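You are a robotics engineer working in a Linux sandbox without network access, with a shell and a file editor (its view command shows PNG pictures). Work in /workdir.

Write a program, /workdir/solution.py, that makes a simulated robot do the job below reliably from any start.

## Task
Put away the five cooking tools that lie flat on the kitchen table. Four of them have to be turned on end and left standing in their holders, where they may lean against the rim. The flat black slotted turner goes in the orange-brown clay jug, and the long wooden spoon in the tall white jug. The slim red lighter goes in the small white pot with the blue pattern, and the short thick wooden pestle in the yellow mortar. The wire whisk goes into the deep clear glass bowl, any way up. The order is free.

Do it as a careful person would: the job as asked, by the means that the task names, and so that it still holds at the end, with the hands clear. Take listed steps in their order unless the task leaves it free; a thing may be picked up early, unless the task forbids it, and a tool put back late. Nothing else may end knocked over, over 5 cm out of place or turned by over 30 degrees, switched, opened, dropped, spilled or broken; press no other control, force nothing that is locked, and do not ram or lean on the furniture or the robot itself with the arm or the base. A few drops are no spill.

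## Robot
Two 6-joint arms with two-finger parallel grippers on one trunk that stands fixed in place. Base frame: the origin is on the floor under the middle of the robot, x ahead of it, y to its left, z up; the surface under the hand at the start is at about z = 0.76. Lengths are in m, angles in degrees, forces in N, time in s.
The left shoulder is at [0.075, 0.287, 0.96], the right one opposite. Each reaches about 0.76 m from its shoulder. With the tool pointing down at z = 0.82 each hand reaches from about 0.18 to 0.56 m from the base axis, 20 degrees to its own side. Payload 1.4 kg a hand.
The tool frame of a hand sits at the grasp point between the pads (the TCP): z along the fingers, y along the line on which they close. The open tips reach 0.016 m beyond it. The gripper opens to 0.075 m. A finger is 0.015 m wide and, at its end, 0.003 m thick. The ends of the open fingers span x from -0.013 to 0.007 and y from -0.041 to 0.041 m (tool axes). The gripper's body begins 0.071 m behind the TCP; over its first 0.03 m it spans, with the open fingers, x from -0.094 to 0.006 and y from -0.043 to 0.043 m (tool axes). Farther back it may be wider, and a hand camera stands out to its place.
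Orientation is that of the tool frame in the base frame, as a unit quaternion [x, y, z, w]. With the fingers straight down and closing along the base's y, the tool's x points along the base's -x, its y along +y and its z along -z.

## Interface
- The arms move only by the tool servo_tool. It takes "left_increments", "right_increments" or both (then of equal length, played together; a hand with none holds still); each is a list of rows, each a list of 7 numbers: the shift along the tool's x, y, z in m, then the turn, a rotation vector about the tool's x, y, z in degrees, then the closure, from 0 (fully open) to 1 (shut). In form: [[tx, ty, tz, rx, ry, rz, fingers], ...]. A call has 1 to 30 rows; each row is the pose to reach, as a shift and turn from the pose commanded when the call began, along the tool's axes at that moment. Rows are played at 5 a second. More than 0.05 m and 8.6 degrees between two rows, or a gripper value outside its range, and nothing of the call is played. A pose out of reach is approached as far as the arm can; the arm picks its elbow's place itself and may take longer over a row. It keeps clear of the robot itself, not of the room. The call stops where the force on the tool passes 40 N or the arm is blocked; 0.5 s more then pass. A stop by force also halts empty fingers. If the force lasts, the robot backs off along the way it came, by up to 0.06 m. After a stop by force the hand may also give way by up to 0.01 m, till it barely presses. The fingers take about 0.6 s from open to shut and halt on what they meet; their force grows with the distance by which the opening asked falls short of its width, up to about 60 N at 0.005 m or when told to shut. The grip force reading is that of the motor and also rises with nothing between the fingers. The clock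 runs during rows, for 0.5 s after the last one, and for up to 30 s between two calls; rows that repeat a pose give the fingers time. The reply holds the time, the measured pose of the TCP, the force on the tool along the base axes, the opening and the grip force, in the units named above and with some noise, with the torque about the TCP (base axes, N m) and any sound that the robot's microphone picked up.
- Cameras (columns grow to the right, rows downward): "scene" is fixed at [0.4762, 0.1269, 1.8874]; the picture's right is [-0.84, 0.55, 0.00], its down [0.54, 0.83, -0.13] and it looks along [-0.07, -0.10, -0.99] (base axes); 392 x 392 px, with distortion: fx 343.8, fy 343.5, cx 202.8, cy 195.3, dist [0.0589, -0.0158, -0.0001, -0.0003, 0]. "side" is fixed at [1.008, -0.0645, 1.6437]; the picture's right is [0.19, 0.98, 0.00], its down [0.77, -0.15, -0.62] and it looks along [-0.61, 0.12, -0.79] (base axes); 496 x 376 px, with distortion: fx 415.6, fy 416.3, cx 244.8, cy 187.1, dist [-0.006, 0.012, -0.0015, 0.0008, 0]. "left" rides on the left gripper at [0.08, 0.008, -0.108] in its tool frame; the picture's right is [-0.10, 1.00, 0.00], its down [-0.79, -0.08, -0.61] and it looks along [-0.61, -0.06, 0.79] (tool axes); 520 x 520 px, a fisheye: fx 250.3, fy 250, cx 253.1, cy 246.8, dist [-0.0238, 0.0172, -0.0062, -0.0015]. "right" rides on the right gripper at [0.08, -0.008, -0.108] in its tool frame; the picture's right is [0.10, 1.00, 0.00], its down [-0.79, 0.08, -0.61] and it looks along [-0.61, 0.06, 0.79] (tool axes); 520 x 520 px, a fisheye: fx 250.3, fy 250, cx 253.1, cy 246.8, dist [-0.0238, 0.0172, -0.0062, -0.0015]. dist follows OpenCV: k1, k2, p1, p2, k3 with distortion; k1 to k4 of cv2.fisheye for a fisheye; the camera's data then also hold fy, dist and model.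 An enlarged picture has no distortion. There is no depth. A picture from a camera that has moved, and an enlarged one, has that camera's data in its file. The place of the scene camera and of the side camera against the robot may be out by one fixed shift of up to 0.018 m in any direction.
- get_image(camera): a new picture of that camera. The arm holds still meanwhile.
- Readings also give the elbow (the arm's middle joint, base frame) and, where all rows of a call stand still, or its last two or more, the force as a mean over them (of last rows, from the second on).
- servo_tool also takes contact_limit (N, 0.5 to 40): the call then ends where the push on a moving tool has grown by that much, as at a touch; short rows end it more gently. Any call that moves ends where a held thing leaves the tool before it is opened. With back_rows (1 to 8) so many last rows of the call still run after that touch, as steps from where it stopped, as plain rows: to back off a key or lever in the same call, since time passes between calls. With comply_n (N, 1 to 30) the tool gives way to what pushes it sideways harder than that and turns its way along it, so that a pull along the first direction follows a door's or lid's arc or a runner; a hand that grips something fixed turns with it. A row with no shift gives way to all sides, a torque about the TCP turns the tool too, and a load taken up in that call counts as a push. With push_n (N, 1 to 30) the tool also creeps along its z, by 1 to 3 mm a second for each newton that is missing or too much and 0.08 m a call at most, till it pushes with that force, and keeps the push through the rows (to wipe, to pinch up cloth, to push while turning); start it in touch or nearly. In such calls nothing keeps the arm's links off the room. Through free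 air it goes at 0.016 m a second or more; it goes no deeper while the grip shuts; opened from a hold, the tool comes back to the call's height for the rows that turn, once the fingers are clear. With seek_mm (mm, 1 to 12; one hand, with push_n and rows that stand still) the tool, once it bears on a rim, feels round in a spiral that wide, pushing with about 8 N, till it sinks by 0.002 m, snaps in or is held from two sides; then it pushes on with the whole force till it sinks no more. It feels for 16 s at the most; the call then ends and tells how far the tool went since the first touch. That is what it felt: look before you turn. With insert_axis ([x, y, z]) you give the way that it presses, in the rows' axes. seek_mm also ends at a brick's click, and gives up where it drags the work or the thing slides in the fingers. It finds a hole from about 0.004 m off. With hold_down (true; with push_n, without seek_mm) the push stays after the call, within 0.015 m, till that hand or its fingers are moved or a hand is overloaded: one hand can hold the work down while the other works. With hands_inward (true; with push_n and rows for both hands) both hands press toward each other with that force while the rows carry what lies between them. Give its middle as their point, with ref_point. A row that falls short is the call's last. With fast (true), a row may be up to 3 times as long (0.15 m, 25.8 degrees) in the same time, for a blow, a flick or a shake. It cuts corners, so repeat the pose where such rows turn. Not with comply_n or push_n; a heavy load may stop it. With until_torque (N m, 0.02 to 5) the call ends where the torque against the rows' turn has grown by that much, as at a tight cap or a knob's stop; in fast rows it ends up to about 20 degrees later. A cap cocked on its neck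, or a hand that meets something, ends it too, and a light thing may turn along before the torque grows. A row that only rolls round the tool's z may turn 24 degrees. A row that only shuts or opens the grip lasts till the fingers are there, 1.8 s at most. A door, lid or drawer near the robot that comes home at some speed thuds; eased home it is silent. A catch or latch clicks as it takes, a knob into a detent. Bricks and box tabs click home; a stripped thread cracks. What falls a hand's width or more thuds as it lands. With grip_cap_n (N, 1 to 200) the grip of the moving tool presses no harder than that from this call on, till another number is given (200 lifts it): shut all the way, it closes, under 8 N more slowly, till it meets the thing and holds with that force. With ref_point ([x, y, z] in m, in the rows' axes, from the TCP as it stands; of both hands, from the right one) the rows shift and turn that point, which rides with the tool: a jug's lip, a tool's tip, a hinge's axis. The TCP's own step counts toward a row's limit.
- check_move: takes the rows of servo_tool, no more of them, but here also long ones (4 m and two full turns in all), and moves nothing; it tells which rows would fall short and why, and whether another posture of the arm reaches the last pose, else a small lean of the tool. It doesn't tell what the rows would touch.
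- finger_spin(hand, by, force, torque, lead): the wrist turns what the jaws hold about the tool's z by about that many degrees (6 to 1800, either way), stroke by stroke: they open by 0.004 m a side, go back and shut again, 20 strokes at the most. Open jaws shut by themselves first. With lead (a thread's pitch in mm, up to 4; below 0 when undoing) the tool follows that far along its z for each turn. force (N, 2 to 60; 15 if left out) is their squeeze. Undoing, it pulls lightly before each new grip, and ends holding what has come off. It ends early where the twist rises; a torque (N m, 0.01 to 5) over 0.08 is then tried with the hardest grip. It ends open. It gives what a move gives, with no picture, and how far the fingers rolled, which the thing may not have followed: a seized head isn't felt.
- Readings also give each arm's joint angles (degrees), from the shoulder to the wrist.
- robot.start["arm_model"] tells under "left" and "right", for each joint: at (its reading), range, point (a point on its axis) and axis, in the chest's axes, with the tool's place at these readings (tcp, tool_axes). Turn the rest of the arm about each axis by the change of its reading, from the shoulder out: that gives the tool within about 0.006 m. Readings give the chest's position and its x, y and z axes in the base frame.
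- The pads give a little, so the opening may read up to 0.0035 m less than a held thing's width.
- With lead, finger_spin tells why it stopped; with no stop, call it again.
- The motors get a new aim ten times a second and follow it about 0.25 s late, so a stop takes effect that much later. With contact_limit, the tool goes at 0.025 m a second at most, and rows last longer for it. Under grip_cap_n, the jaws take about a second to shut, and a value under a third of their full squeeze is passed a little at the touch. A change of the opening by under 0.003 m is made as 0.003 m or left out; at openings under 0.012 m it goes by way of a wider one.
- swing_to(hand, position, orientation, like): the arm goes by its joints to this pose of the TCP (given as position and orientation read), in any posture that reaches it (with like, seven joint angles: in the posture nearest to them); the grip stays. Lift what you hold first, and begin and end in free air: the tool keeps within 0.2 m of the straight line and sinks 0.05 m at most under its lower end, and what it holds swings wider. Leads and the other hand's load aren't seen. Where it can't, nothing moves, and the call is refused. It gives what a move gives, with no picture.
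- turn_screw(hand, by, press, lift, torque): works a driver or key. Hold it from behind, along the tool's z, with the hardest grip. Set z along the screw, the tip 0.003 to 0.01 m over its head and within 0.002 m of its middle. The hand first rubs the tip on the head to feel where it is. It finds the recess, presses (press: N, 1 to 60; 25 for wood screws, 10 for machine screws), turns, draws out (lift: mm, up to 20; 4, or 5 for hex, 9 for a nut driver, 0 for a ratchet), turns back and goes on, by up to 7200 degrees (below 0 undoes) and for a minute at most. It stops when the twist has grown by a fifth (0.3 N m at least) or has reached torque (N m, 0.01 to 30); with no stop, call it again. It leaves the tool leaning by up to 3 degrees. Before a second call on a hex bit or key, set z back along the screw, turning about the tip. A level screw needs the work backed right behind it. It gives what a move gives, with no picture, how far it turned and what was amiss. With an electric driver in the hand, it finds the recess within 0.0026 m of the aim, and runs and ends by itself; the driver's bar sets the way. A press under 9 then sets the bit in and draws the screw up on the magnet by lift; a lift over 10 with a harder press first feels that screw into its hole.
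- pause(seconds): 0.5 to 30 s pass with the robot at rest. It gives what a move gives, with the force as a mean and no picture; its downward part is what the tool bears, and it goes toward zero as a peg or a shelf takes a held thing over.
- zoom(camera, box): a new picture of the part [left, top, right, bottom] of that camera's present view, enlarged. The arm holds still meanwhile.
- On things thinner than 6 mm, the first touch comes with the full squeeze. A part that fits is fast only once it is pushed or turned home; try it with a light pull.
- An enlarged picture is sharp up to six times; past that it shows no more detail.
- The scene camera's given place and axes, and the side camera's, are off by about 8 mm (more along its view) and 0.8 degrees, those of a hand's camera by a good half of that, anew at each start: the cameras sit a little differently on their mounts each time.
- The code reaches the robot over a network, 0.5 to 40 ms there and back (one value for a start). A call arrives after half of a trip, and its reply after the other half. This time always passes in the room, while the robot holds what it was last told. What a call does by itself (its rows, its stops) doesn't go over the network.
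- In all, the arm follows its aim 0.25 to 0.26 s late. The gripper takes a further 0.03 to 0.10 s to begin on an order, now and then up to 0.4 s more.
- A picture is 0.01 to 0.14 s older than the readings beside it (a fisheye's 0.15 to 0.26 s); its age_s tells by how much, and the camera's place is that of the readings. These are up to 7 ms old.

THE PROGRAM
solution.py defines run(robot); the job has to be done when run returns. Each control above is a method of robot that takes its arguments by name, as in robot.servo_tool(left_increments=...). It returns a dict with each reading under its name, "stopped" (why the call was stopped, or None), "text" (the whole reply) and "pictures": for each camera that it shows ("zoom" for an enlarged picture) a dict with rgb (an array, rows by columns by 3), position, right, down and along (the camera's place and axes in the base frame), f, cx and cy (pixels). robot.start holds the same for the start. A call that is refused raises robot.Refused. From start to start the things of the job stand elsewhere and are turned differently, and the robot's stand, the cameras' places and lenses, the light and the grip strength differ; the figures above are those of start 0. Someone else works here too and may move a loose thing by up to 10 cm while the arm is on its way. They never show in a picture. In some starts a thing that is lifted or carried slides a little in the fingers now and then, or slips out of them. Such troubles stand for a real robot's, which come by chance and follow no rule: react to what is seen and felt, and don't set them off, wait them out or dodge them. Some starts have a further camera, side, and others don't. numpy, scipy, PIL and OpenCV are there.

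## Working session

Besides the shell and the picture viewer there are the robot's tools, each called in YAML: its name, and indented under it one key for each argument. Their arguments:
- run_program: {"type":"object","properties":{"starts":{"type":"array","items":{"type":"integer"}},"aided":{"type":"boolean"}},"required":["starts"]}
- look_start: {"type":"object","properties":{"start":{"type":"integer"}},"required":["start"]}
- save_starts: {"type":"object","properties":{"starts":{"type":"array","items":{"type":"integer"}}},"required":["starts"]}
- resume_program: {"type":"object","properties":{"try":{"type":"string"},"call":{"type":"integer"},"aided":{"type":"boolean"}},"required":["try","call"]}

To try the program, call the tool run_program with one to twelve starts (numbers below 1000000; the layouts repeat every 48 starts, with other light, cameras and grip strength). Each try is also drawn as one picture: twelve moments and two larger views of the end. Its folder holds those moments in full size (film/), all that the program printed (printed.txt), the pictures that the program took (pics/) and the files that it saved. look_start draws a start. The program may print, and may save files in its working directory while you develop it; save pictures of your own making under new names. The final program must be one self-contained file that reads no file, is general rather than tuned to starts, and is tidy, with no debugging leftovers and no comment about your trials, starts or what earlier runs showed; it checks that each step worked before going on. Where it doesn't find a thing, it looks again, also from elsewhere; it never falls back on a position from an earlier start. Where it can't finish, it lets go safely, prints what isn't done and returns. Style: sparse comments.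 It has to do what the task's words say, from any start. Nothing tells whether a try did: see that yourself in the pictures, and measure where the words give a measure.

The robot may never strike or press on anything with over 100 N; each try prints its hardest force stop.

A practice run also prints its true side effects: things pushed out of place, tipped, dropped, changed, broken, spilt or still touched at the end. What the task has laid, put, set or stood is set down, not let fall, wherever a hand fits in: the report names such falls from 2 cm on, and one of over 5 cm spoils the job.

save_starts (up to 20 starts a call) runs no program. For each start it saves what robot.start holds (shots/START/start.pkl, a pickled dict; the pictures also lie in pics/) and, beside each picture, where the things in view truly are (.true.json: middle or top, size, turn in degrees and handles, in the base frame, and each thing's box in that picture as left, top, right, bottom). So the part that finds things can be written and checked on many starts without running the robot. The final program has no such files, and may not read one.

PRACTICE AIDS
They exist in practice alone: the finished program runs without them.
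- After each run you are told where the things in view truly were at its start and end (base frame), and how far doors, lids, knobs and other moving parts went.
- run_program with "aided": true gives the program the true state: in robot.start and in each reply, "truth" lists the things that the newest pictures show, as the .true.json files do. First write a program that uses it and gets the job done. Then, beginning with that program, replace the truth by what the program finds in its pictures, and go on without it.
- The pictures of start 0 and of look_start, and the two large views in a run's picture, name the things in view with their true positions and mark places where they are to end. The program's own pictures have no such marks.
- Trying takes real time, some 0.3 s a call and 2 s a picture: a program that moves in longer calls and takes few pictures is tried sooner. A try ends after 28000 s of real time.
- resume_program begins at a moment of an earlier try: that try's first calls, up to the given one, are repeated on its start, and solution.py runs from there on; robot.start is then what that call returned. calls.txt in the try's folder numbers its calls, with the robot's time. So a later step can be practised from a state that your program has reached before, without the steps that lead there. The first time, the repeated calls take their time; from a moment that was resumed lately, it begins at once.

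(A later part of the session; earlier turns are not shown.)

```bash
cd /workdir; sed -n 420,860p solution.py
```

```text
            side = level(np.arctan2(eye[1], eye[0]) + sign * np.arccos(c))
            parts.append((r[:, None] * side + z[:, None] * UP, unit(UP + slope[:, None] * side)))
        if len(self.handle):
            side = HANDLE_RADIUS * unit(np.cross(np.gradient(self.handle, axis=0), eye - self.handle))
            parts.append(segments([self.handle + side, self.handle - side]))
        points, tangents = joined(parts)
        seen = ~self.covers(points, eye)
        return joined([(self.centre + self.rim * out, np.cross(UP, out)), (points[seen], tangents[seen])])

    def gap(self, points):
        return np.linalg.norm((points - self.middle)[..., :2], axis=-1) - self.wall[0, 1]

    def surrounds(self, point):
        return np.linalg.norm((point - self.middle)[:2]) < self.rim

    def contains(self, tool):
        return not tool.lying and tool.foot[2] < self.middle[2] - 0.02 and self.surrounds(tool.foot)

    def distance(self, points):
        own = (points - self.M[:3, 3]) @ self.M[:3, :3]
        r, z = np.hypot(own[..., 0], own[..., 1]), own[..., 2]
        wall = np.abs(r - np.interp(z, *self.wall.T) + 0.0025)
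        distance = np.hypot(wall, np.maximum(z - self.height, 0)) - 0.0025
        if len(self.handle):
            distance = np.minimum(distance, ball_distance(own, self.handle, np.full(len(self.handle), 0.007)))
        return distance


def without(things, *names):
    return [thing for thing in things if thing.name not in names]


def footing(things):
    return [thing for thing in things if thing.lying or thing.name in VESSELS]


def overlap(thing, others):
    """The share of a thing that lies where others are."""
    return np.mean(np.any([other.gap(thing.skin()) < 0.008 for other in others], 0))


def has_room(thing, others):
    within = any(vessel.gap(thing.skin()).min() < -0.015 for vessel in without(others, *TOOLS))
    return not within and overlap(thing, footing(others)) < 0.45


def ball_distance(points, centres, radii):
    """From points to a cluster of balls; only a lower bound where that is far."""
    middle = centres.mean(0)
    distance = np.linalg.norm(points - middle, axis=-1) - (np.linalg.norm(centres - middle, axis=1) + radii).max()
    near = distance < 0.04
    close = points[near] - middle
    squares = dot(close, close)[:, None] - 2 * close @ (centres - middle).T + dot(centres - middle, centres - middle)
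    distance[near] = (np.sqrt(np.maximum(squares, 0)) - radii).min(1)
    return distance


def behind(points, eye, centres, radii):
    """Which points lie behind one of the balls."""
    way, centres = points - eye, centres - eye
    along = unit(way) @ centres.T
    between = (along > 0.03) & (along < np.linalg.norm(way, axis=1)[:, None])
    return (between & (dot(centres, centres) - along ** 2 < radii ** 2)).any(1)


def packed(image, one=ONE):
    """A picture of short integers, which spares memory."""
    return np.int16(np.rint(image * one))


def sample(image, uv):
    """The values of a packed picture at these pixels."""
    flat = uv.reshape(-1, 2).astype(np.float32)
    grid = np.resize(flat, (len(flat) // 1024 + 1, 1024, 2))
    values = cv2.remap(image, grid, None, cv2.INTER_LINEAR).reshape(-1, *image.shape[2:])
    return values[:len(flat)].reshape(uv.shape[:-1] + image.shape[2:]) / ONE


def doubled(normal):
    x, y = normal[..., 0], normal[..., 1]
    return np.stack([x * x - y * y, 2 * x * y], -1)


def edge_field(log, matt):
    """Edge strength, 0 to 1, times the cosine and sine of twice the angle of the normal. Matt: without highlights."""
    soft = cv2.GaussianBlur(log, (0, 0), 0.9)
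    if matt:
        soft = 1.4 * np.log(np.maximum(np.exp(soft[..., 0]) - 0.5 * np.exp(soft[..., 2]) + 12, 25))
    gx, gy = (np.atleast_3d(cv2.Sobel(soft, cv2.CV_32F, *order)) / 8 for order in ((1, 0), (0, 1)))
    xx, yy, xy = (gx * gx).mean(2), (gy * gy).mean(2), (gx * gy).mean(2)
    size = np.sqrt(xx + yy) + 1e-6
    return np.stack([xx - yy, 2 * xy], -1) / (size * (cv2.dilate(size, np.ones((3, 3), np.uint8)) + 0.025))[..., None]


def blend(name, edge, colour_at):
    share, weights = WOODEN[name]
    return (1 - share) * edge + share * np.tanh(sum(colour_at(tap) @ w for tap, w in zip(TAPS, np.float32(weights))))


def tint_of(log):
    """Red over green, green over blue, and green. Where red is overexposed, its excess is guessed from the others."""
    red, green, blue = np.moveaxis(log, -1, 0)
    red = np.where(red > 5.6, np.maximum(red, green + np.minimum(0.45 * (green - blue), 0.25)), red)
    return np.stack([red - green, green - blue, green], -1)


def likeness(tint, name):
    usual, stray = np.float32(TINTS[name]).reshape(2, 3)
    return np.exp(-0.5 * np.square(np.square((tint - usual) / stray)).sum(-1))


class Lens:
    def __init__(self, picture):
        self.f = np.array([picture["f"], picture.get("fy", picture["f"])])
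        self.c = np.array([picture["cx"], picture["cy"]])
        self.model, self.dist = picture.get("model"), picture.get("dist")
        self.size = np.array(picture["rgb"].shape[1::-1])
        rows = np.array([picture["right"], picture["down"], picture["along"]])
        self.given = pose(picture["position"], axes(rows[0], rows[2]))
        self.M = self.given

    @property
    def eye(self):
        return self.M[:3, 3]

    def project(self, points):
        q = (points - self.eye) @ self.M[:3, :3]
        r = np.hypot(q[..., 0], q[..., 1]) + 1e-9
        if self.model == "fisheye":
            t = np.minimum(np.arctan2(r, q[..., 2]), 1.3)
            t = t * np.polyval(np.r_[self.dist[::-1], 1], t * t)
        else:
            t = np.minimum(r / np.maximum(q[..., 2], 1e-3), 3)
            if self.model == "radial":
                t = t * np.polyval([self.dist[1], self.dist[0], 1], np.minimum(t * t, 1.5))
        return self.c + self.f * q[..., :2] * (t / r)[..., None]

    def normals(self, points, tangents):
        uv = self.project(points)
        return uv, unit(self.project(points + 1e-4 * tangents) - uv)[..., ::-1] * [-1, 1]


class View(Lens):
    """A picture. place(view) gives its camera's pose from the unknowns. Screens (balls) and loads may hide things."""

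    def __init__(self, picture, place, unknowns, doubt, screens, loads):
        super().__init__(picture)
        self.rgb, self.valid = picture["rgb"], np.zeros(self.size[::-1], np.int16)
        self.soft = packed(cv2.GaussianBlur(self.log, (0, 0), 0.7))
        tint = tint_of(self.soft / ONE)
        table = (np.abs(tint[..., :2] - (0.22, 0.55)) < (0.15, 0.3)).all(2)
        self.wood = np.float32(np.median(tint[table], 0) if table.mean() > 0.05 else (0.25, 0.5, 5))
        self.valid[3:-3, 3:-3] = ONE
        if self.model == "fisheye":
            v, u = np.indices(self.valid.shape)
            self.valid[np.hypot(u - self.c[0], v - self.c[1]) > 1.06 * self.f[0]] = 0
        self.place, self.error, self.screens, self.loads = place, Unknown(doubt), screens, loads
        self.unknowns, self.wooden, self.fields = unknowns + [self.error], None, {}
        self.update()

    def update(self):
        self.M = self.place(self)

    @property
    def log(self):
        return np.log(np.float32(self.rgb) + 25)

    def tint(self, uv):
        return tint_of(sample(self.soft, uv)) - self.wood

    def field(self, wooden, blur):
        """The edge field. Only the sharp one and the two latest blurred ones are kept."""
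        if wooden != self.wooden:
            self.wooden, self.fields = wooden, {0: packed(edge_field(self.log, wooden) * (self.valid > 0)[..., None])}
        if blur not in self.fields:
            soft = cv2.GaussianBlur(self.fields[0] / ONE, (0, 0), blur) * np.sqrt(1 + blur * blur / 3)
            self.fields = {key: self.fields[key] for key in (0, list(self.fields)[-1])} | {blur: packed(soft)}
        return self.fields[blur]

    def shows(self, points, things, name):
        """Which points of the named thing are in sight."""
        seen = sample(self.valid, self.project(points)) > 0.99
        if seen.any():
            if self.screens:
                seen &= ~behind(points, self.eye, *self.screens)
            for other in without([*things, *self.loads], name):
                seen &= ~other.hides(points, self.eye)
        return seen

    def colours(self, points, things, name):
        return self.tint(self.project(points))[self.shows(points, things, name)]


class Sight:
    """The part of a thing's outline that a picture can show."""

    def __init__(self, view, thing, things=()):
        points, tangents = thing.outline(view.eye)
        seen = view.shows(points, things, thing.name)
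        self.view, self.points, self.tangents = view, points[seen], tangents[seen]
        self.name, self.faint = thing.name, thing.faint

    def agreement(self, M=np.eye(4), blur=0):
        """For each point, moved by M, how well an edge of the picture runs along its tangent: -1 to 1."""
        uv, normal = self.view.normals(carry(M, self.points), self.tangents @ np.swapaxes(M[..., :3, :3], -1, -2))
        value = dot(sample(self.view.field(self.faint, blur), uv), doubled(normal))
        if not self.faint:
            return value
        across = normal * self.view.f[0] / np.linalg.norm(self.points - self.view.eye, axis=1)[:, None]
        return blend(self.name, value, lambda tap: sample(self.view.soft, uv + tap * across))

    def edges(self, reach):
        """Pixels from each point to the likeliest edge across it, a weight, and pixels per metre of shift."""
        view = self.view
        uv, normal = view.normals(self.points, self.tangents)
        gain = np.stack([dot(view.project(self.points + e) - uv, normal) for e in 1e-5 * np.eye(3)], -1) / 1e-5
        steps = np.arange(-np.ceil(reach) - 1, np.ceil(reach) + 1.1, 0.5)
        line = uv[:, None] + steps[:, None] * normal[:, None]
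        along = normal[:, None, ::-1] * [1, -1]
        colour = sum(sample(view.soft, line + k * along) for k in (-1.5, 0, 1.5)) / 3
        size = np.sqrt((np.gradient(colour, 0.5, axis=1) ** 2).mean(2)) * (sample(view.valid, line) > 0.99)
        left, mid, right = size[:, :-2], size[:, 1:-1], size[:, 2:]
        peak = (mid >= left) & (mid > right) & (np.minimum(left, right) > 0)
        merit = peak * mid / (mid + 0.03) * np.exp(-(steps[1:-1] / reach) ** 2)
        best = np.arange(len(uv)), merit.argmax(1)
        bow = np.minimum(left[best] + right[best] - 2 * mid[best], -1e-9)
        offset = steps[1:-1][best[1]] + 0.25 * np.clip((left[best] - right[best]) / bow, -2, 2)
        return offset, merit[best] ** 2 / (1 + (2 * offset / reach) ** 2), gain


def match(thing, views, things=()):
    """How well the worse half of a thing's outline agrees with the pictures, and how many points they show."""
    sights = [Sight(view, thing, things) for view in views]
    values = np.concatenate([sight.agreement() for sight in sights])
    half = np.concatenate([sight.tangents @ thing.M[:3, 0] > 0 for sight in sights])
    return min(values[part].sum() / (part.sum() + 12) for part in (half, ~half)), len(values)


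def resemblance(thing, views, things=()):
    """How much a thing's place in the pictures looks like it, by outline and colour."""
    colours = np.concatenate([view.colours(thing.skin(), things, thing.name) for view in views])
    score = match(thing, views, things)[0] * min(1, 0.3 + likeness(colours, thing.name).sum() / (len(colours) + 1))
    if thing.name in ("pot", "white jug"):
        wall = np.concatenate([view.colours(thing.flank(view.eye), things, thing.name) for view in views])
        if len(wall) > 40:
            blue, dark = np.mean(wall[:, 1] < -0.6), np.median(wall[:, 2]) < -0.3
            score *= (0.6 if (0.03 < blue < 0.3) != (thing.name == "pot") else 1) * (0.6 if dark else 1)
    return score


def climb(sights, motion, sigma, count=1000, blurs=(3, 2, 1, 0.6)):
    """Random search for the x whose motion(x) lays the sights on edges."""
    random = np.random.default_rng(0)
    best = np.zeros((1, len(sigma)))
    for k, blur in enumerate(blurs):
        x = best[random.integers(len(best), size=count)] + random.normal(size=(count, len(sigma))) * sigma * 0.35 ** k
        x = np.r_[best, x]
        M = motion(x)
        score = sum(sight.agreement(M, blur).sum(1) for sight in sights if len(sight.points))
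        best = x[np.argsort(0.15 * ((x / (sigma + 1e-9)) ** 2).sum(1) - score)[:max(1, 24 >> 2 * k)]]
    return best[0]


def fit(views, things, free, unknowns=(), reaches=(4, 3, 2, 2, 1.5)):
    """Adjusts the things in free (name: spread) and the unknowns till outlines lie on edges."""
    shifts = {name: Unknown(sigma) for name, sigma in free.items()}
    start = {thing.name: thing.M for thing in things if thing.name in free}
    unknowns = list(unknowns) + list(shifts.values())
    ends = np.cumsum([0] + [len(u.x) for u in unknowns])
    column = dict(zip(unknowns, ends))

    def placed(thing):
        return start[thing.name] @ step(shifts[thing.name].x, thing.centre)

    def jacobian(place, own):
        J, back = np.zeros((6, ends[-1])), inverse(place())
        for u in own:
            for k in range(len(u.x) if u in column else 0):
                u.x[k] += 1e-5
                J[:, column[u] + k] = twist_of(place() @ back) / 1e-5
                u.x[k] -= 1e-5
        return J

    for reach in reaches:
        for view in views:
            view.update()
        firm = np.concatenate([u.sigma ** -2 / (1 + ((u.x / u.sigma) ** 2).sum() / 20) for u in unknowns])
        H, g = np.diag(firm), -firm * np.concatenate([u.x for u in unknowns])
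        moves = {t.name: jacobian(lambda: placed(t), [shifts[t.name]]) if t.name in free else 0 for t in things}
        for view in views:
            camera = jacobian(lambda: view.place(view), view.unknowns)
            for thing in things if camera.any() else [thing for thing in things if thing.name in free]:
                sight = Sight(view, thing, things)
                if len(sight.points) > 5 and not thing.faint:
                    offset, weight, gain = sight.edges(reach)
                    weight = weight / (3 + dot(gain, gain) * 0.002 ** 2)
                    rows = np.c_[np.cross(sight.points, gain), gain] @ (moves[thing.name] - camera)
                    H += rows.T @ (weight[:, None] * rows)
                    g += rows.T @ (weight * offset)
        change = np.linalg.solve(H, g)
        for u in unknowns:
            u.x += change[column[u]:column[u] + len(u.x)]
        for thing in things:
            if thing.name in free:
                thing.M = placed(thing)
    for view in views:
        view.update()


class Map:
    """The pictures laid out on a level plane at some height above the table."""
    CELL, BINS, MARGIN, FULL = 0.0016, 24, 115, 256
    CORNER, SIZE = np.array([0.14, -0.62]), (480, 775)

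    def __init__(self, views, name, things=()):
        self.name, self.things = name, things
        height = VESSELS[name][-1, 0] if name in VESSELS else TOOLS[name][:, 3].mean()
        grid = lattice(self.CORNER + 2 * self.CELL, 5 * self.CELL, np.array(self.SIZE) // 5, TABLE + height)
        coarse = grid.reshape(-1, 3)
        free = np.all([thing.gap(coarse) > 0.006 for thing in footing(things) if not thing.faint], 0)
        field, log, total = (np.zeros(self.SIZE[::-1] + (depth,), np.float32) for depth in (2, 3, 1))
        for view in views:
            way = view.eye - coarse
            detail = np.clip(view.f[0] * self.CELL * way[:, 2] / dot(way, way), 0, 0.7) ** 2
            weight = free * detail * np.clip(4 * unit(way)[:, 2] - 2.4, 0, 1) * view.shows(coarse, things, name)
            uv, weight = (cv2.resize(np.float32(image), self.SIZE) for image in (view.project(grid), weight.reshape(len(grid), -1)))
            weight *= cv2.erode(sample(view.valid, uv), np.ones((9, 9)))
            gate = weight * (0.2 + 0.8 * cv2.dilate(likeness(view.tint(uv), name), np.ones((5, 5))))
            warped = sample(packed(view.log), uv)
            field += gate[..., None] * edge_field(warped, name in WOODEN)
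            log += weight[..., None] * warped
            total += weight[..., None]
        field, log = (cv2.GaussianBlur(image / (total + 1e-3), (0, 0), 1.1) for image in (field, log))
        known = cv2.erode(np.float32(total[..., 0] > 0.02), np.ones((9, 9)))
        self.layers = []
        for way in np.float32(level(np.arange(self.BINS) * 2 * np.pi / self.BINS)[:, :2]):
            layer = field @ doubled(way)
            if name in WOODEN:
                layer = known * blend(name, layer, lambda tap: cv2.warpAffine(log, np.c_[np.eye(2), -way * tap / self.CELL], self.SIZE))
            self.layers.append(np.pad(packed(layer, self.FULL), self.MARGIN))

    def response(self, points, tangents):
        cells = np.round(points[:, :2] / self.CELL).astype(int) + self.MARGIN
        bins = np.round(np.arctan2(-tangents[:, 0], tangents[:, 1]) * self.BINS / (2 * np.pi)).astype(int) % self.BINS
        columns, rows = self.SIZE
        total = np.zeros((rows, columns), np.int16)
        for (j, i), k in zip(cells, bins):
            total += self.layers[k][i:i + rows, j:j + columns]
        return total / np.float32(self.FULL * len(cells))

    def peaks(self, model, points, tangents, count):
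        half = tangents @ model.M[:3, 0] > 0
        response = np.minimum(*(self.response(points[part], tangents[part]) for part in (half, ~half)))
        rows, columns = np.nonzero((response >= cv2.dilate(response, np.ones((15, 15), np.uint8))) & (response > 0.03))
        scores, places = response[rows, columns], self.CORNER + self.CELL * np.c_[columns, rows]
        return [(scores[k], model.moved(pose(np.r_[places[k], TABLE]) @ model.M)) for k in np.argsort(-scores)[:count]]

    def candidates(self, count, table):
        found, kept = [], []
        if self.name in VESSELS:
            model, out = Vessel(self.name, pose()), level(np.linspace(0, 2 * np.pi, 96, endpoint=False))
            found = self.peaks(model, model.rim * out, np.cross(UP, out), 3 * count)
        else:
            tool = Tool(self.name, pose())
            for yaw in np.linspace(0, 2 * np.pi, int(tool.length * 330), endpoint=False):
                model = tool.moved(pose(R=turn(yaw * UP)) @ pose(-tool.centre * [1, 1, 0]))
                found += self.peaks(model, *(part[::2] for part in model.outline(10 * UP)), 6)
        for _, thing in sorted(found, key=lambda pair: -pair[0]):
            new = all(np.linalg.norm(thing.middle - t.middle) > 0.015 or dot(thing.M[:3, 0], t.M[:3, 0]) < 0.9 for t in kept)
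            if new and len(kept) < count and table.inset(thing.middle) > -0.02 and has_room(thing, self.things):
                kept.append(thing)
        return kept


class Table:
    """The table top, as far as the pictures show it."""
    CELL, CORNER, REACH = 0.005, (0.1, -0.7), 0.78

    def __init__(self, views):
        points = lattice(self.CORNER, self.CELL, (180, 280), TABLE)
        votes = np.zeros(points.shape[:2])
        for view in views:
            uv = view.project(points)
            tint = view.tint(uv)
            wood = ((tint > (-0.1, -0.22, -0.55)) & (tint < (0.12, 0.3, 0.6))).all(2)
            votes += (sample(view.valid, uv) > 0.99) * (unit(view.eye - points)[..., 2] > 0.5) * (wood - 0.55)
        wood = cv2.morphologyEx(np.uint8(votes > 0), cv2.MORPH_OPEN, np.ones((4, 4)))
        _, labels, stats, _ = cv2.connectedComponentsWithStats(wood, connectivity=4)
        top = labels == 1 + stats[1:, cv2.CC_STAT_AREA].argmax()
        sides = ConvexHull(points[top][:, :2]).equations
        self.sides = np.r_[sides[(sides[:, 0] < -0.9) | (sides[:, 1] > 0.9)], [(1, 0, -self.REACH)]]
        self.room = packed(cv2.distanceTransform(np.uint8(top), cv2.DIST_L2, 3) * self.CELL)

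    def bare(self, points):
        """How far the points are from where the pictures show anything but the table top."""
        return sample(self.room, (points[..., :2] - self.CORNER) / self.CELL)

    def inset(self, points):
        """How far the points are within the near and the left edge, and within reach."""
        return -(points[..., :2] @ self.sides[:, :2].T + self.sides[:, 2]).max(-1, initial=-1)


class Trouble(Exception):
    """A step didn't work."""


def hand_balls(width):
    fingers = [FINGER_BALLS * [1, side, 1, 1] + [0, side * width / 2, 0, 0] for side in (1, -1)]
    balls = np.concatenate(fingers + [PALM_BALLS])
    return balls[:, :3], balls[:, 3]


class Fingers:
    """The open fingers, as a landmark for their own camera."""
    name, faint = "fingers", False

    def outline(self, eye):
        return joined([segments([spaced(edge * [1, side, 1], 0.002)]) for edge in FINGER_EDGES for side in (1, -1)])


class Arm:
    """One arm: what its readings are off by, the load (a tool in the hand's frame), and its moves."""

    def __init__(self, rig, name):
        start = rig.robot.start
        self.rig, self.name = rig, name
        self.chain = Chain(start["arm_model"][name], np.array(start["chest position"]))
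        self.offsets, self.shift = Unknown([1, 2, 3, 5, 3, 3]), Unknown([0.004] * 3)
        self.seat = Unknown(spread(0.45, 0.7))
        self.mount = inverse(self.reading) @ Lens(start["pictures"][name]).given
        self.bias, self.width, self.load = pose(), OPEN, None

    def read(self, what):
        return self.rig.reply[f"{self.name}_{what}"]

    @property
    def reading(self):
        return pose(self.read("position"), Rot.from_quat(self.read("orientation")).as_matrix())

    @property
    def q(self):
```

```bash
cd /workdir; sed -n 860,1290p solution.py
```

```text
    def q(self):
        return self.chain.inverse(self.reading)[0]

    @property
    def M(self):
        return self.forward(self.q) @ self.bias

    @property
    def held(self):
        return self.load.moved(self.M @ self.load.M)

    @property
    def grasping(self):
        return self.read("opening") > 0.004

    def forward(self, q):
        """Where the tool truly is when the joints read q."""
        return self.chain.forward(q + self.offsets.x)[0] @ pose(self.shift.x)

    def inverse(self, M):
        """What the joints read when the tool is at M, and how far they keep from their limits. A stretched arm sways."""
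        q, fold = self.chain.inverse(M @ pose(-self.shift.x))
        q = q - self.offsets.x
        low, high = self.chain.limits.T
        return q, np.minimum(np.minimum(q - low, high - q).min(-1), (np.minimum(fold, fold - self.offsets.x[2]) - 20) / 2)

    def link_balls(self, q):
        points = self.chain.forward(q + self.offsets.x)[1]
        return np.einsum("bj,...jk->...bk", LINK_BALLS[:, :-1], points), LINK_BALLS[:, -1]

    def balls(self):
        centres, radii = hand_balls(self.read("opening"))
        return joined([self.link_balls(self.q), (carry(self.M, centres), radii)])

    def play(self, poses, **options):
        """Sends poses, in the terms of the readings. They count from the reading, which makes up for the sag."""
        last = self.reading
        for k in range(0, len(poses), 30):
            steps, last = inverse(last) @ poses[k:k + 30], poses[k:k + 30][-1]
            rows = np.c_[steps[:, :3, 3], Rot.from_matrix(steps[:, :3, :3]).as_rotvec(degrees=True),
                         np.full(len(steps), 1 - self.width / OPEN)]
            self.rig.reply = self.rig.robot.servo_tool(**{self.name + "_increments": rows.tolist()}, **options)
            if self.rig.reply["stopped"]:
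                raise Trouble(f"the {self.name} arm stopped: {self.rig.reply['stopped']}")
            if self.load and not self.grasping:
                raise Trouble(f"the {self.load.name} has slipped out")

    def set_fingers(self, width):
        self.width = min(width, OPEN)
        self.play(np.array([self.reading] * 3))

    def follow(self, path):
        """Moves the joints through the postures of path, with a soft start and end."""
        q = spaced(np.array([self.q, *path]), 0.2, 6)
        poses = self.chain.forward(q)[0]
        change = inverse(poses[:-1]) @ poses[1:]
        effort = np.maximum.reduce([np.linalg.norm(change[:, :3, 3], axis=1) / 0.05,
                                    Rot.from_matrix(change[:, :3, :3]).magnitude() / np.radians(8.6),
                                    np.abs(np.diff(q, axis=0)).max(1) / 9])
        done = np.r_[0, np.cumsum(effort)] / (0.6 if self.load else 0.8)
        count = int(done[-1]) + 1
        at = np.r_[np.arange(0.5, count), count] / count
        self.bias = pose()
        self.play(poses[np.minimum(np.searchsorted(done, at * done[-1]), len(poses) - 1)])
        if np.any(np.abs(twist_of(inverse(self.reading) @ poses[-1])) > spread(10, 40)):
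            raise Trouble(f"the {self.name} arm fell short")

    def line(self, M, speed=0.08, **options):
        """Moves the tool straight to M."""
        goal = self.chain.forward(self.inverse(M @ inverse(self.bias))[0])[0]
        twist = twist_of(inverse(self.reading) @ goal)
        count = int(max(np.linalg.norm(twist[3:]) * 5 / speed, np.degrees(np.linalg.norm(twist[:3])) / 3)) + 1
        self.play(self.reading @ step(np.arange(1, count + 1)[:, None] / count * twist), **options)

    def descend(self, poses):
        """Goes down through these poses. Where the tool lags, a nudge tells friction from something in the way."""
        for M in poses:
            self.line(M, 0.08 if self.M[2, 3] - M[2, 3] > 0.02 else 0.025)
            height = self.M[2, 3]
            if height - M[2, 3] > 0.02:
                self.line(raised(self.M, -0.012), 0.025)
                if height - self.M[2, 3] < 0.005:
                    raise Trouble(f"something is in the way of the {self.name} arm")

    def set_down(self, M):
        """Lowers the load to M, and a little farther if it doesn't bear there yet."""
        self.descend(raised(M, [0.012]))
        for goal in raised(M, [0, -0.006, -0.012]):
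            self.descend([goal])
            lag = self.M[2, 3] - goal[2, 3]
            if lag > 0.004:
                return self.line(raised(self.M, lag / 2))


class Rig:
    """The robot with its cameras."""

    def __init__(self, robot):
        self.robot, self.reply, self.random = robot, robot.start, np.random.default_rng(0)
        self.arms = [Arm(self, name) for name in ("left", "right")]
        self.fixed = {name: (Lens(picture), Unknown(spread(0.7, 12)))
                      for name, picture in robot.start["pictures"].items() if name in ("scene", "side")}

    @property
    def loads(self):
        return [arm.held for arm in self.arms if arm.load]

    def other(self, arm):
        return self.arms[arm is self.arms[0]]

    def zoom(self, camera, point, size):
        lens, error = self.fixed[camera]
        half = min(size / 2 * lens.f[0] / np.linalg.norm(point - lens.eye), lens.size.min() / 2 - 1)
        centre = np.clip(lens.project(np.asarray(point)), half, lens.size - half)
        picture = self.robot.zoom(camera=camera, box=np.r_[centre - half, centre + half].tolist())["pictures"]["zoom"]
        view = View(picture, lambda view: view.given @ step(error.x), [error], spread(0, 0),
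                    joined(arm.balls() for arm in self.arms), self.loads)
        view.camera = camera
        return view

    def overview(self):
        spots = [("scene", (x, y, TABLE), 0.5) for x in (0.39, 0.71) for y in (-0.34, 0.02, 0.38)]
        spots += [("side", (0.52, y, TABLE + 0.04), 0.65) for y in (-0.2, 0.2) if "side" in self.fixed]
        return [self.zoom(*spot) for spot in spots]

    def hand_view(self, arm):
        self.reply = self.robot.pause(seconds=0.5)
        q, bias = arm.q, arm.bias
        picture = self.robot.get_image(camera=arm.name)["pictures"][arm.name]
        upper = tuple(part[:len(UPPER_BALLS)] for part in arm.link_balls(q))
        view = View(picture, lambda view: arm.forward(q) @ bias @ step(arm.seat.x) @ step(view.error.x) @ arm.mount,
                    [arm.offsets, arm.shift, arm.seat], spread(0.25, 2), joined([upper, self.other(arm).balls()]), self.loads)
        view.arm, view.unmasked = arm, view.valid.copy()
        finger = FINGER_HULL + [0, arm.read("opening") / 2, 0]
        for hull in (finger, finger * [1, -1, 1], np.r_[PALM_HULL, PALM_HULL * [1, -1, 1]]):
            corners = cv2.convexHull(np.int32(view.project(carry(arm.M, hull))))
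            cv2.fillConvexPoly(view.valid, corners, 0)
            cv2.polylines(view.valid, [corners], True, 0, 9)
        return view

    def seat_camera(self, arm, views):
        """Finds where the arm's camera sits against the open fingers."""
        shift, copies = Unknown(spread(0, 5)), [copy.copy(view) for view in views]
        for view in copies:
            view.place, view.unknowns = lambda _: step(shift.x) @ arm.mount, [shift]
            view.valid, view.screens, view.wooden = view.unmasked, None, None
            view.update()
        shift.x = -climb([Sight(view, Fingers()) for view in copies], step, shift.sigma)
        fit(copies, [Fingers()], {}, [shift], (3, 2, 2))
        arm.mount = step(shift.x) @ arm.mount


LANDMARKS = ("mortar", "clay jug", "turner", "lighter", "whisk")
SEARCH_ORDER = ("mortar", "clay jug", "white jug", "pot", "bowl", "turner", "lighter", "whisk", "spoon", "pestle")


def turn_handle(jug, views, things):
    """Turns a jug about its axis to where something of its colour stands out from it."""
    def score(M):
        points, total = carry(M, jug.handle), 0
        for view in views:
            beyond = points + 0.3 * unit(points - view.eye)
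            clear = ~np.any([thing.hides(beyond, view.eye) for thing in things if thing.name in VESSELS], 0)
            total += (likeness(view.colours(points[clear], things, None), jug.name) - 0.4).sum() if clear.any() else 0
        return total

    jug.M = max(jug.M @ pose(R=turn(np.radians(np.arange(0, 360, 5))[:, None] * UP)), key=score)


def settle(thing, views, things, sigma, count=120, blurs=(1.5, 1, 0)):
    """Moves a thing, within sigma, to where the pictures show it."""
    M, sights = thing.M, [Sight(view, thing, things) for view in views]
    x = climb(sights, lambda x: M @ step(x, thing.centre) @ inverse(M), sigma, count, blurs)
    thing.M = M @ step(x, thing.centre)
    if not thing.faint:
        fit(views, without(things, thing.name) + [thing], {thing.name: sigma}, reaches=(3, 2))


def ranked(found, views, things):
    return sorted(((resemblance(thing, views, things), thing) for thing in found), key=lambda pair: -pair[0])


def find(name, views, things, table, count=6):
    """The likeliest places of a thing, each with its score, the best first."""
    found = Map(views, name, without(things, name)).candidates(count, table)
    found += [thing.on_edge() for thing in found if name == "lighter"]
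    for thing in found:
        settle(thing, views, things, thing.slack)
    return ranked(found, views, things)


def find_standing(name, holder, views, things):
    """The likeliest pose of a tool that leans in its holder, with its score."""
    stand, rolls = STANDS[name], (0,) if name in ("pestle", "whisk") else (0, 90)
    ways = combinations((stand.leans[-1], stand.rest, stand.rest + 8), np.arange(0, 360, 24), rolls)
    found = [Tool(name, M) for M in Tool(name, pose()).upright(holder, *ways)]
    for sigma, count, blurs, keep in ((spread((25, 5, 5), (3, 8, 8)), 100, (3, 1.5), 6), (spread((15, 3, 3), 4), 300, (1.5, 1, 0), 1)):
        for tool in found:
            settle(tool, views, [holder], sigma, count, blurs)
        best = ranked([tool for tool in found if holder.contains(tool)] or found, views, things)[:keep]
        found = [tool for _, tool in best]
    return best[0]


def register(view, things, sigma, blurs):
    """Searches for the error of a hand camera's view that lays the things' outlines on edges."""
    view.error.x[:] = 0
    view.update()
    tool = view.M @ inverse(view.arm.mount)
    pivot = view.arm.mount[:3, 3]
    sights = [Sight(view, thing, things) for thing in things]
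    x = climb(sights, lambda x: tool @ inverse(step(x, pivot)) @ inverse(tool), sigma, 1200, blurs)
    view.error.x = twist_of(step(x, pivot))
    view.update()


def register_fixed(views, things):
    """Searches for the error of a fixed camera that lays the things' outlines on the edges in its views."""
    pivot = np.mean([thing.middle for thing in things], 0)
    sights = [Sight(view, thing, things) for view in views for thing in things]
    x = climb(sights, lambda x: step(x, pivot), spread(0.8, 20), 1500, (9, 5, 2.5, 1))
    views[0].unknowns[0].x = twist_of(inverse(views[0].given) @ inverse(step(x, pivot)) @ views[0].M)
    for view in views:
        view.update()


def calibrate(rig, views, things):
    unknowns = [error for _, error in rig.fixed.values()] + [view.error for view in views]
    unknowns += [u for arm in rig.arms for u in (arm.offsets, arm.shift, arm.seat)]
    fit(views, things, {thing.name: thing.slack * [1, 1, 1, 2, 2, 1] for thing in things}, unknowns, (5, 4, 3, 3, 2, 2))


# A plan that isn't direct first shifts the tool on the table.
Plan = namedtuple("Plan", "cost arm grip direct", defaults=(None,) * 3)
FINGER_TIPS = metres([(5, 0, 16), (-10.5, 0, 16), (-14, 0, 12), (-25, 0, -1)])
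HOVER, SPARE, RETREAT, DETOUR = 0.06, 0.024, 0.08, 3


def shortfall(value, wanted):
    return np.clip(1 - value / wanted, 0, None) ** 2


def grips_at(stations, rolls=(0, -8, 8, -16, 16)):
    """Grips as rows: station, tilt along the tool, roll about it, which way round, and rank of the station."""
    k, tilt, roll, facing = combinations(np.arange(len(stations)), np.arange(-50, 51, 10), rolls, (1, -1))
    return np.c_[metres(stations)[k], np.radians(tilt), np.radians(roll), facing, k]


def grip_poses(tool, grips):
    """Poses of the hand in these grips on a lying tool, with the fingertips just over the table, and their costs."""
    s, tilt, roll, facing, rank = np.atleast_2d(grips).T
    along = unit(tool.M[:3, 0] * [1, 1, 0])
    down = np.sin(roll)[:, None] * np.cross(UP, along) - np.cos(roll)[:, None] * UP
    cos, sin = np.cos(tilt)[:, None], np.sin(tilt)[:, None]
    M = pose(carry(tool.M, tool.axis_at(s)), axes(facing[:, None] * (cos * along - sin * down), cos * down + sin * along))
    width, slope = tool.width_at(s), np.abs(np.sin(roll))
    lowest = carry(M, FINGER_TIPS)[..., 2].min(1) - (width + SPARE) / 2 * slope - TABLE
    rise = np.maximum(0.15 * (M[:, 2, 3] - TABLE) - lowest, 0)
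    bite = M[:, 2, 3] - TABLE - (lowest + rise + (width + SPARE / 2) * slope)
    M[:, :3, 3] -= (rise / np.cos(roll))[:, None] * down
    cost = 0.3 * rank + (tilt / 0.6) ** 2 + (roll / 0.25) ** 2 + 4 * shortfall(bite, 0.006)
    centres, radii = hand_balls(width.min())
    rest = centres[:, 2] < -0.008
    return M, np.where((tool.distance(carry(M, centres[rest])) - radii[rest]).min(1) > -0.002, cost, np.inf)


class Planner:
    """Grips, placings and paths for one arm among the things. It shuns hand poses near those that have missed."""

    def __init__(self, arm, things, table, misses):
        self.arm, self.things, self.table, self.misses = arm, things, table, misses
        self.other = arm.rig.other(arm).balls()

    def distance(self, centres, radii, things):
        x, z = centres[..., 0], centres[..., 2]
        base, far = np.maximum(x - 0.15, z - 0.91), np.maximum(0.88 - x, z - 1.02)
        distances = [thing.distance(centres) + 0.005 * thing.lying for thing in things]
        return (np.min(distances + [base, far, ball_distance(centres, *self.other) - 0.015], 0) - radii).min(-1)

    def clearance(self, q, width, load=None, ignore=None, gripping=False):
        """For each posture, how far the arm and its load keep from everything."""
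        M = self.arm.forward(q)
        own, radii = hand_balls(width)
        links, thick = self.arm.link_balls(q)
        hand, things = carry(M, own), without(self.things, ignore)
        least = [self.distance(hand, radii, things), self.distance(links[:, 4:], thick[4:], things) - 0.002,
                 1.5 * (hand[..., 2] - TABLE - radii)[:, own[:, 2] < (-0.04 if gripping else 1)].min(1)]
        if load:
            centres, sizes = (part[::2] for part in load.balls())
            centres, sizes = carry(M, centres), sizes + 0.08 * np.linalg.norm(centres, axis=1)
            inner = np.linalg.norm(centres[:, :, None] - links[:, None], axis=-1) - thick - sizes[:, None]
            least += [self.distance(centres, sizes, things), (centres[..., 2] - TABLE - sizes).min(1), inner.min((1, 2))]
        return np.min(least, 0)

    def rate(self, cost, stages, width, ignore, gripping=False):
        """Adds the cost of going straight through stages of poses: infinite where the arm can't or would touch."""
        margin = np.min([self.arm.inverse(M)[1] for M in stages], 0)
        total, able = np.full(len(margin), np.inf), np.nonzero((margin > 0.5) & (cost < np.inf))[0]
        if len(able):
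            room = np.min([self.clearance(self.arm.inverse(M[able])[0], width, None, ignore, gripping) for M in stages], 0)
            total[able] = np.where(room > 0.002, 6 * shortfall(margin[able], 12) + 8 * shortfall(room, 0.026), np.inf)
        for miss in self.misses:
            total += 4 * np.exp(-(((stages[0] - miss) / (0.4, 0.4, 0.4, 0.04)) ** 2).sum((1, 2)))
        return cost + total

    def rate_on_table(self, cost, M, width, name):
        return self.rate(cost, raised(M, [[0], [HOVER / 2], [HOVER]]), width + SPARE, name, True)

    def rate_grips(self, tool, grips, shifts=np.eye(4)):
        M, cost = grip_poses(tool, grips)
        return self.rate_on_table(cost, shifts @ M, tool.width_at(np.atleast_2d(grips)[:, 0]).max(), tool.name)

    def placings(self, tool, holder):
        """Paths of the tool into its holder, and their costs. To spare reach, it may enter tipped toward the arm."""
        stand = tool.stand
        lean, way, roll, tipped = combinations(stand.leans, np.arange(0, 360, 45), np.arange(0, 360, 15), (0, 1))
        depth, bottom = holder.height + 0.025 - stand.up / 1000, holder.M[:3, 3]
        heights = np.r_[depth, np.linspace(depth - 0.01, 0.025, 2 + int((depth - 0.035) / 0.05)), 0]
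        tips = np.outer(np.maximum(heights - 0.025, 0), 2.2 * tipped)[..., None] * unit(np.cross(bottom - self.arm.chain.base, UP))
        T = tool.upright(holder, lean, way, roll)
        paths = raised(step(np.concatenate([tips, 0 * tips], -1), bottom) @ T, heights[:, None])
        centres, radii = (part[::2] for part in tool.own_balls())
        room = self.distance(carry(paths[[0, -1]], centres), radii, without(self.things, tool.name, holder.name)).min(0)
        sink = tool.length / 2 * (np.cos(np.radians(lean)) - np.cos(np.radians(stand.leans[0])))
        return paths, np.where(room > 0.01, 90 * sink + 0.4 * tipped + 3 * shortfall(room, 0.04), np.inf)

    def rate_placings(self, load, paths, cost):
        """A tall tool should lean away from the hand, so that it doesn't follow the fingers as they leave."""
        along, (entry, midway, M) = paths[-1, :, :3, 0], paths[[0, 2, -1]] @ inverse(load.M)
        tall = np.maximum(load.length * np.abs(along[:, 2]) - 0.17, 0)
        cost = cost + 12 * tall * (1 - dot(unit(along[:, :2]), unit(M[:, :2, 2])))
        return self.rate(cost, [M, midway, entry, M @ pose(-RETREAT / 2 * UP), M @ pose(-RETREAT * UP)], 0.045, load.name)

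    def placing(self, holder, inertia):
        """The best path of the load into its holder. Inertia is the cost of a degree's move to its beginning."""
        load = self.arm.load
        paths, cost = self.placings(load, holder)
        move = np.abs(self.arm.inverse(paths[0] @ inverse(load.M))[0] - self.arm.q).max(1)
        cost = self.rate_placings(load, paths, cost) + inertia * move
        if cost.min() == np.inf:
            raise Trouble(f"the {load.name} can't be brought into the {holder.name} as it is held")
        return paths[:, cost.argmin()]

    def holds(self, tool, holder, grips, cost):
        """Yields the index and the whole cost of grips that beat all before them, with the placing counted in."""
        placings, best = self.placings(tool, holder), np.inf
        for k in np.argsort(cost)[:70]:
            if cost[k] >= best:
                return
            load = tool.moved(inverse(grip_poses(tool, grips[k])[0][0]) @ tool.M)
            whole = cost[k] + self.rate_placings(load, *placings).min()
            if whole < best:
                best = whole
                yield k, whole

    def direct_plans(self, tool, holder):
        grips = grips_at(tool.stand.stations)
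        for k, cost in self.holds(tool, holder, grips, self.rate_grips(tool, grips)):
            yield Plan(cost, self.arm, grips[k], True)

    def shifts(self, tool):
        """Motions that bring a lying tool to a free place on the table, and their costs."""
        x, y, yaw = combinations(np.arange(0.26, 0.68, 0.03), np.arange(-0.54, 0.5, 0.03), np.radians(np.arange(0, 360, 30)))
        shifts = pose(np.c_[x, y, 0 * x], turn(yaw[:, None] * UP)) @ pose(-tool.middle * [1, 1, 0])
        points = carry(shifts, tool.skin()[np.r_[0:30:5, 29]])
        inset = self.table.inset(points).min(1)
        gap = np.min([thing.gap(points) for thing in footing(without(self.things, tool.name))], 0).min(1)
        free = (inset > 0.035) & (gap > 0.035) & ((self.table.bare(points) > 0.025) | (tool.gap(points) < 0.03)).all(1)
        cost = 2 * shortfall(inset, 0.1) + shortfall(gap, 0.08) + 2 * np.hypot(x - tool.middle[0], y - tool.middle[1])
        return shifts[free], cost[free]

    def rate_onward(self, tool, holder, shifts):
        """The cost of putting the tool away after each of the shifts."""
        least, grips = np.full(len(shifts), np.inf), grips_at(tool.stand.stations, (0,))
        own = grip_poses(tool, grips)[1]
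        for k, whole in list(self.holds(tool, holder, grips, own))[-2:]:
            least = np.minimum(least, whole - own[k] + self.rate_grips(tool, grips[k], shifts))
        return least

    def shift_plans(self, tool, shifts, cost):
        grips = grips_at(SHIFT_STATIONS[tool.name])
        first = self.rate_grips(tool, grips)
        for facing in (1, -1):
            for k in np.argsort(np.where(grips[:, 3] == facing, first, np.inf))[:3]:
                if first[k] < np.inf:
                    onward = cost + self.rate_grips(tool, grips[k], shifts) - grip_poses(tool, grips[k])[1]
                    yield Plan(DETOUR + first[k] + onward.min(initial=np.inf), self.arm, grips[k], False)

    def route(self, goal, width):
        """A smooth path of postures to goal that keeps clear of things, with a load low and over the table."""
        arm, start, load, random = self.arm, self.arm.q, self.arm.load, self.arm.rig.random
        low, high = arm.chain.limits.T + [(4, 4, 34, 4, 4, 4), (-4,) * 6]
        t = np.linspace(0, 1, 36)[:, None]
        k = np.arange(5)
        weights = np.array([1, 4, 6, 4, 1]) * t ** k * (1 - t) ** (4 - k)
        straight = start + k[:, None] / 4 * (goal - start)

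        def judge(knots):
            q = weights @ knots
            room = self.clearance(q.reshape(-1, 6), width, load).reshape(q.shape[:2])
            least = np.minimum(room[0, 0] + 0.002 * np.arange(len(t)), room[0, -1] + 0.002 * np.arange(len(t))[::-1])
            tight = np.maximum(np.minimum(least - 0.004, 0.012) - room, 0).sum(1)
            cost = np.linalg.norm(np.diff(q, axis=1), axis=2).sum(1) / 100 + 20 * shortfall(room, 0.045).mean(1) + 300 * tight
            if load:
                middle = carry(arm.forward(q), load.middle[None])[..., 0, :]
                cost += (8 * middle[..., 2] + 30 * np.maximum(0.06 - self.table.inset(middle), 0)).mean(1)
            return cost, tight, room

        if not load and judge(straight[None])[2].min() > 0.045:
            return weights @ straight
        best = np.array([straight] * 6)
        best[1:, 1:4] = arm.inverse(raised(arm.forward(straight[1:4]), np.linspace(0.05, 0.3, 5)[:, None]))[0]
        for size in (25, 18, 12, 8, 5, 3):
            knots = np.r_[best, best[random.integers(len(best), size=50)]]
            knots[len(best):, 1:4] += size * random.normal(size=(50, 3, 6)) * (random.random((50, 3, 6)) < 0.5)
            knots[:, 1:4] = np.clip(knots[:, 1:4], low, high)
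            cost, tight, _ = judge(knots)
            best = knots[np.argsort(cost)[:5]]
        if tight[cost.argmin()] > 0.01:
            raise Trouble(f"the {arm.name} arm has no free way")
        return weights @ best[0]


def good_shifts(tool, holder, planners):
    """Shifts of a lying tool, the best for putting it away first, and their costs."""
    shifts, cost = planners[0].shifts(tool)
    cost = cost + np.min([planner.rate_onward(tool, holder, shifts) for planner in planners], 0).clip(0, 20)
    order = np.argsort(cost)
    return shifts[order], cost[order]
```

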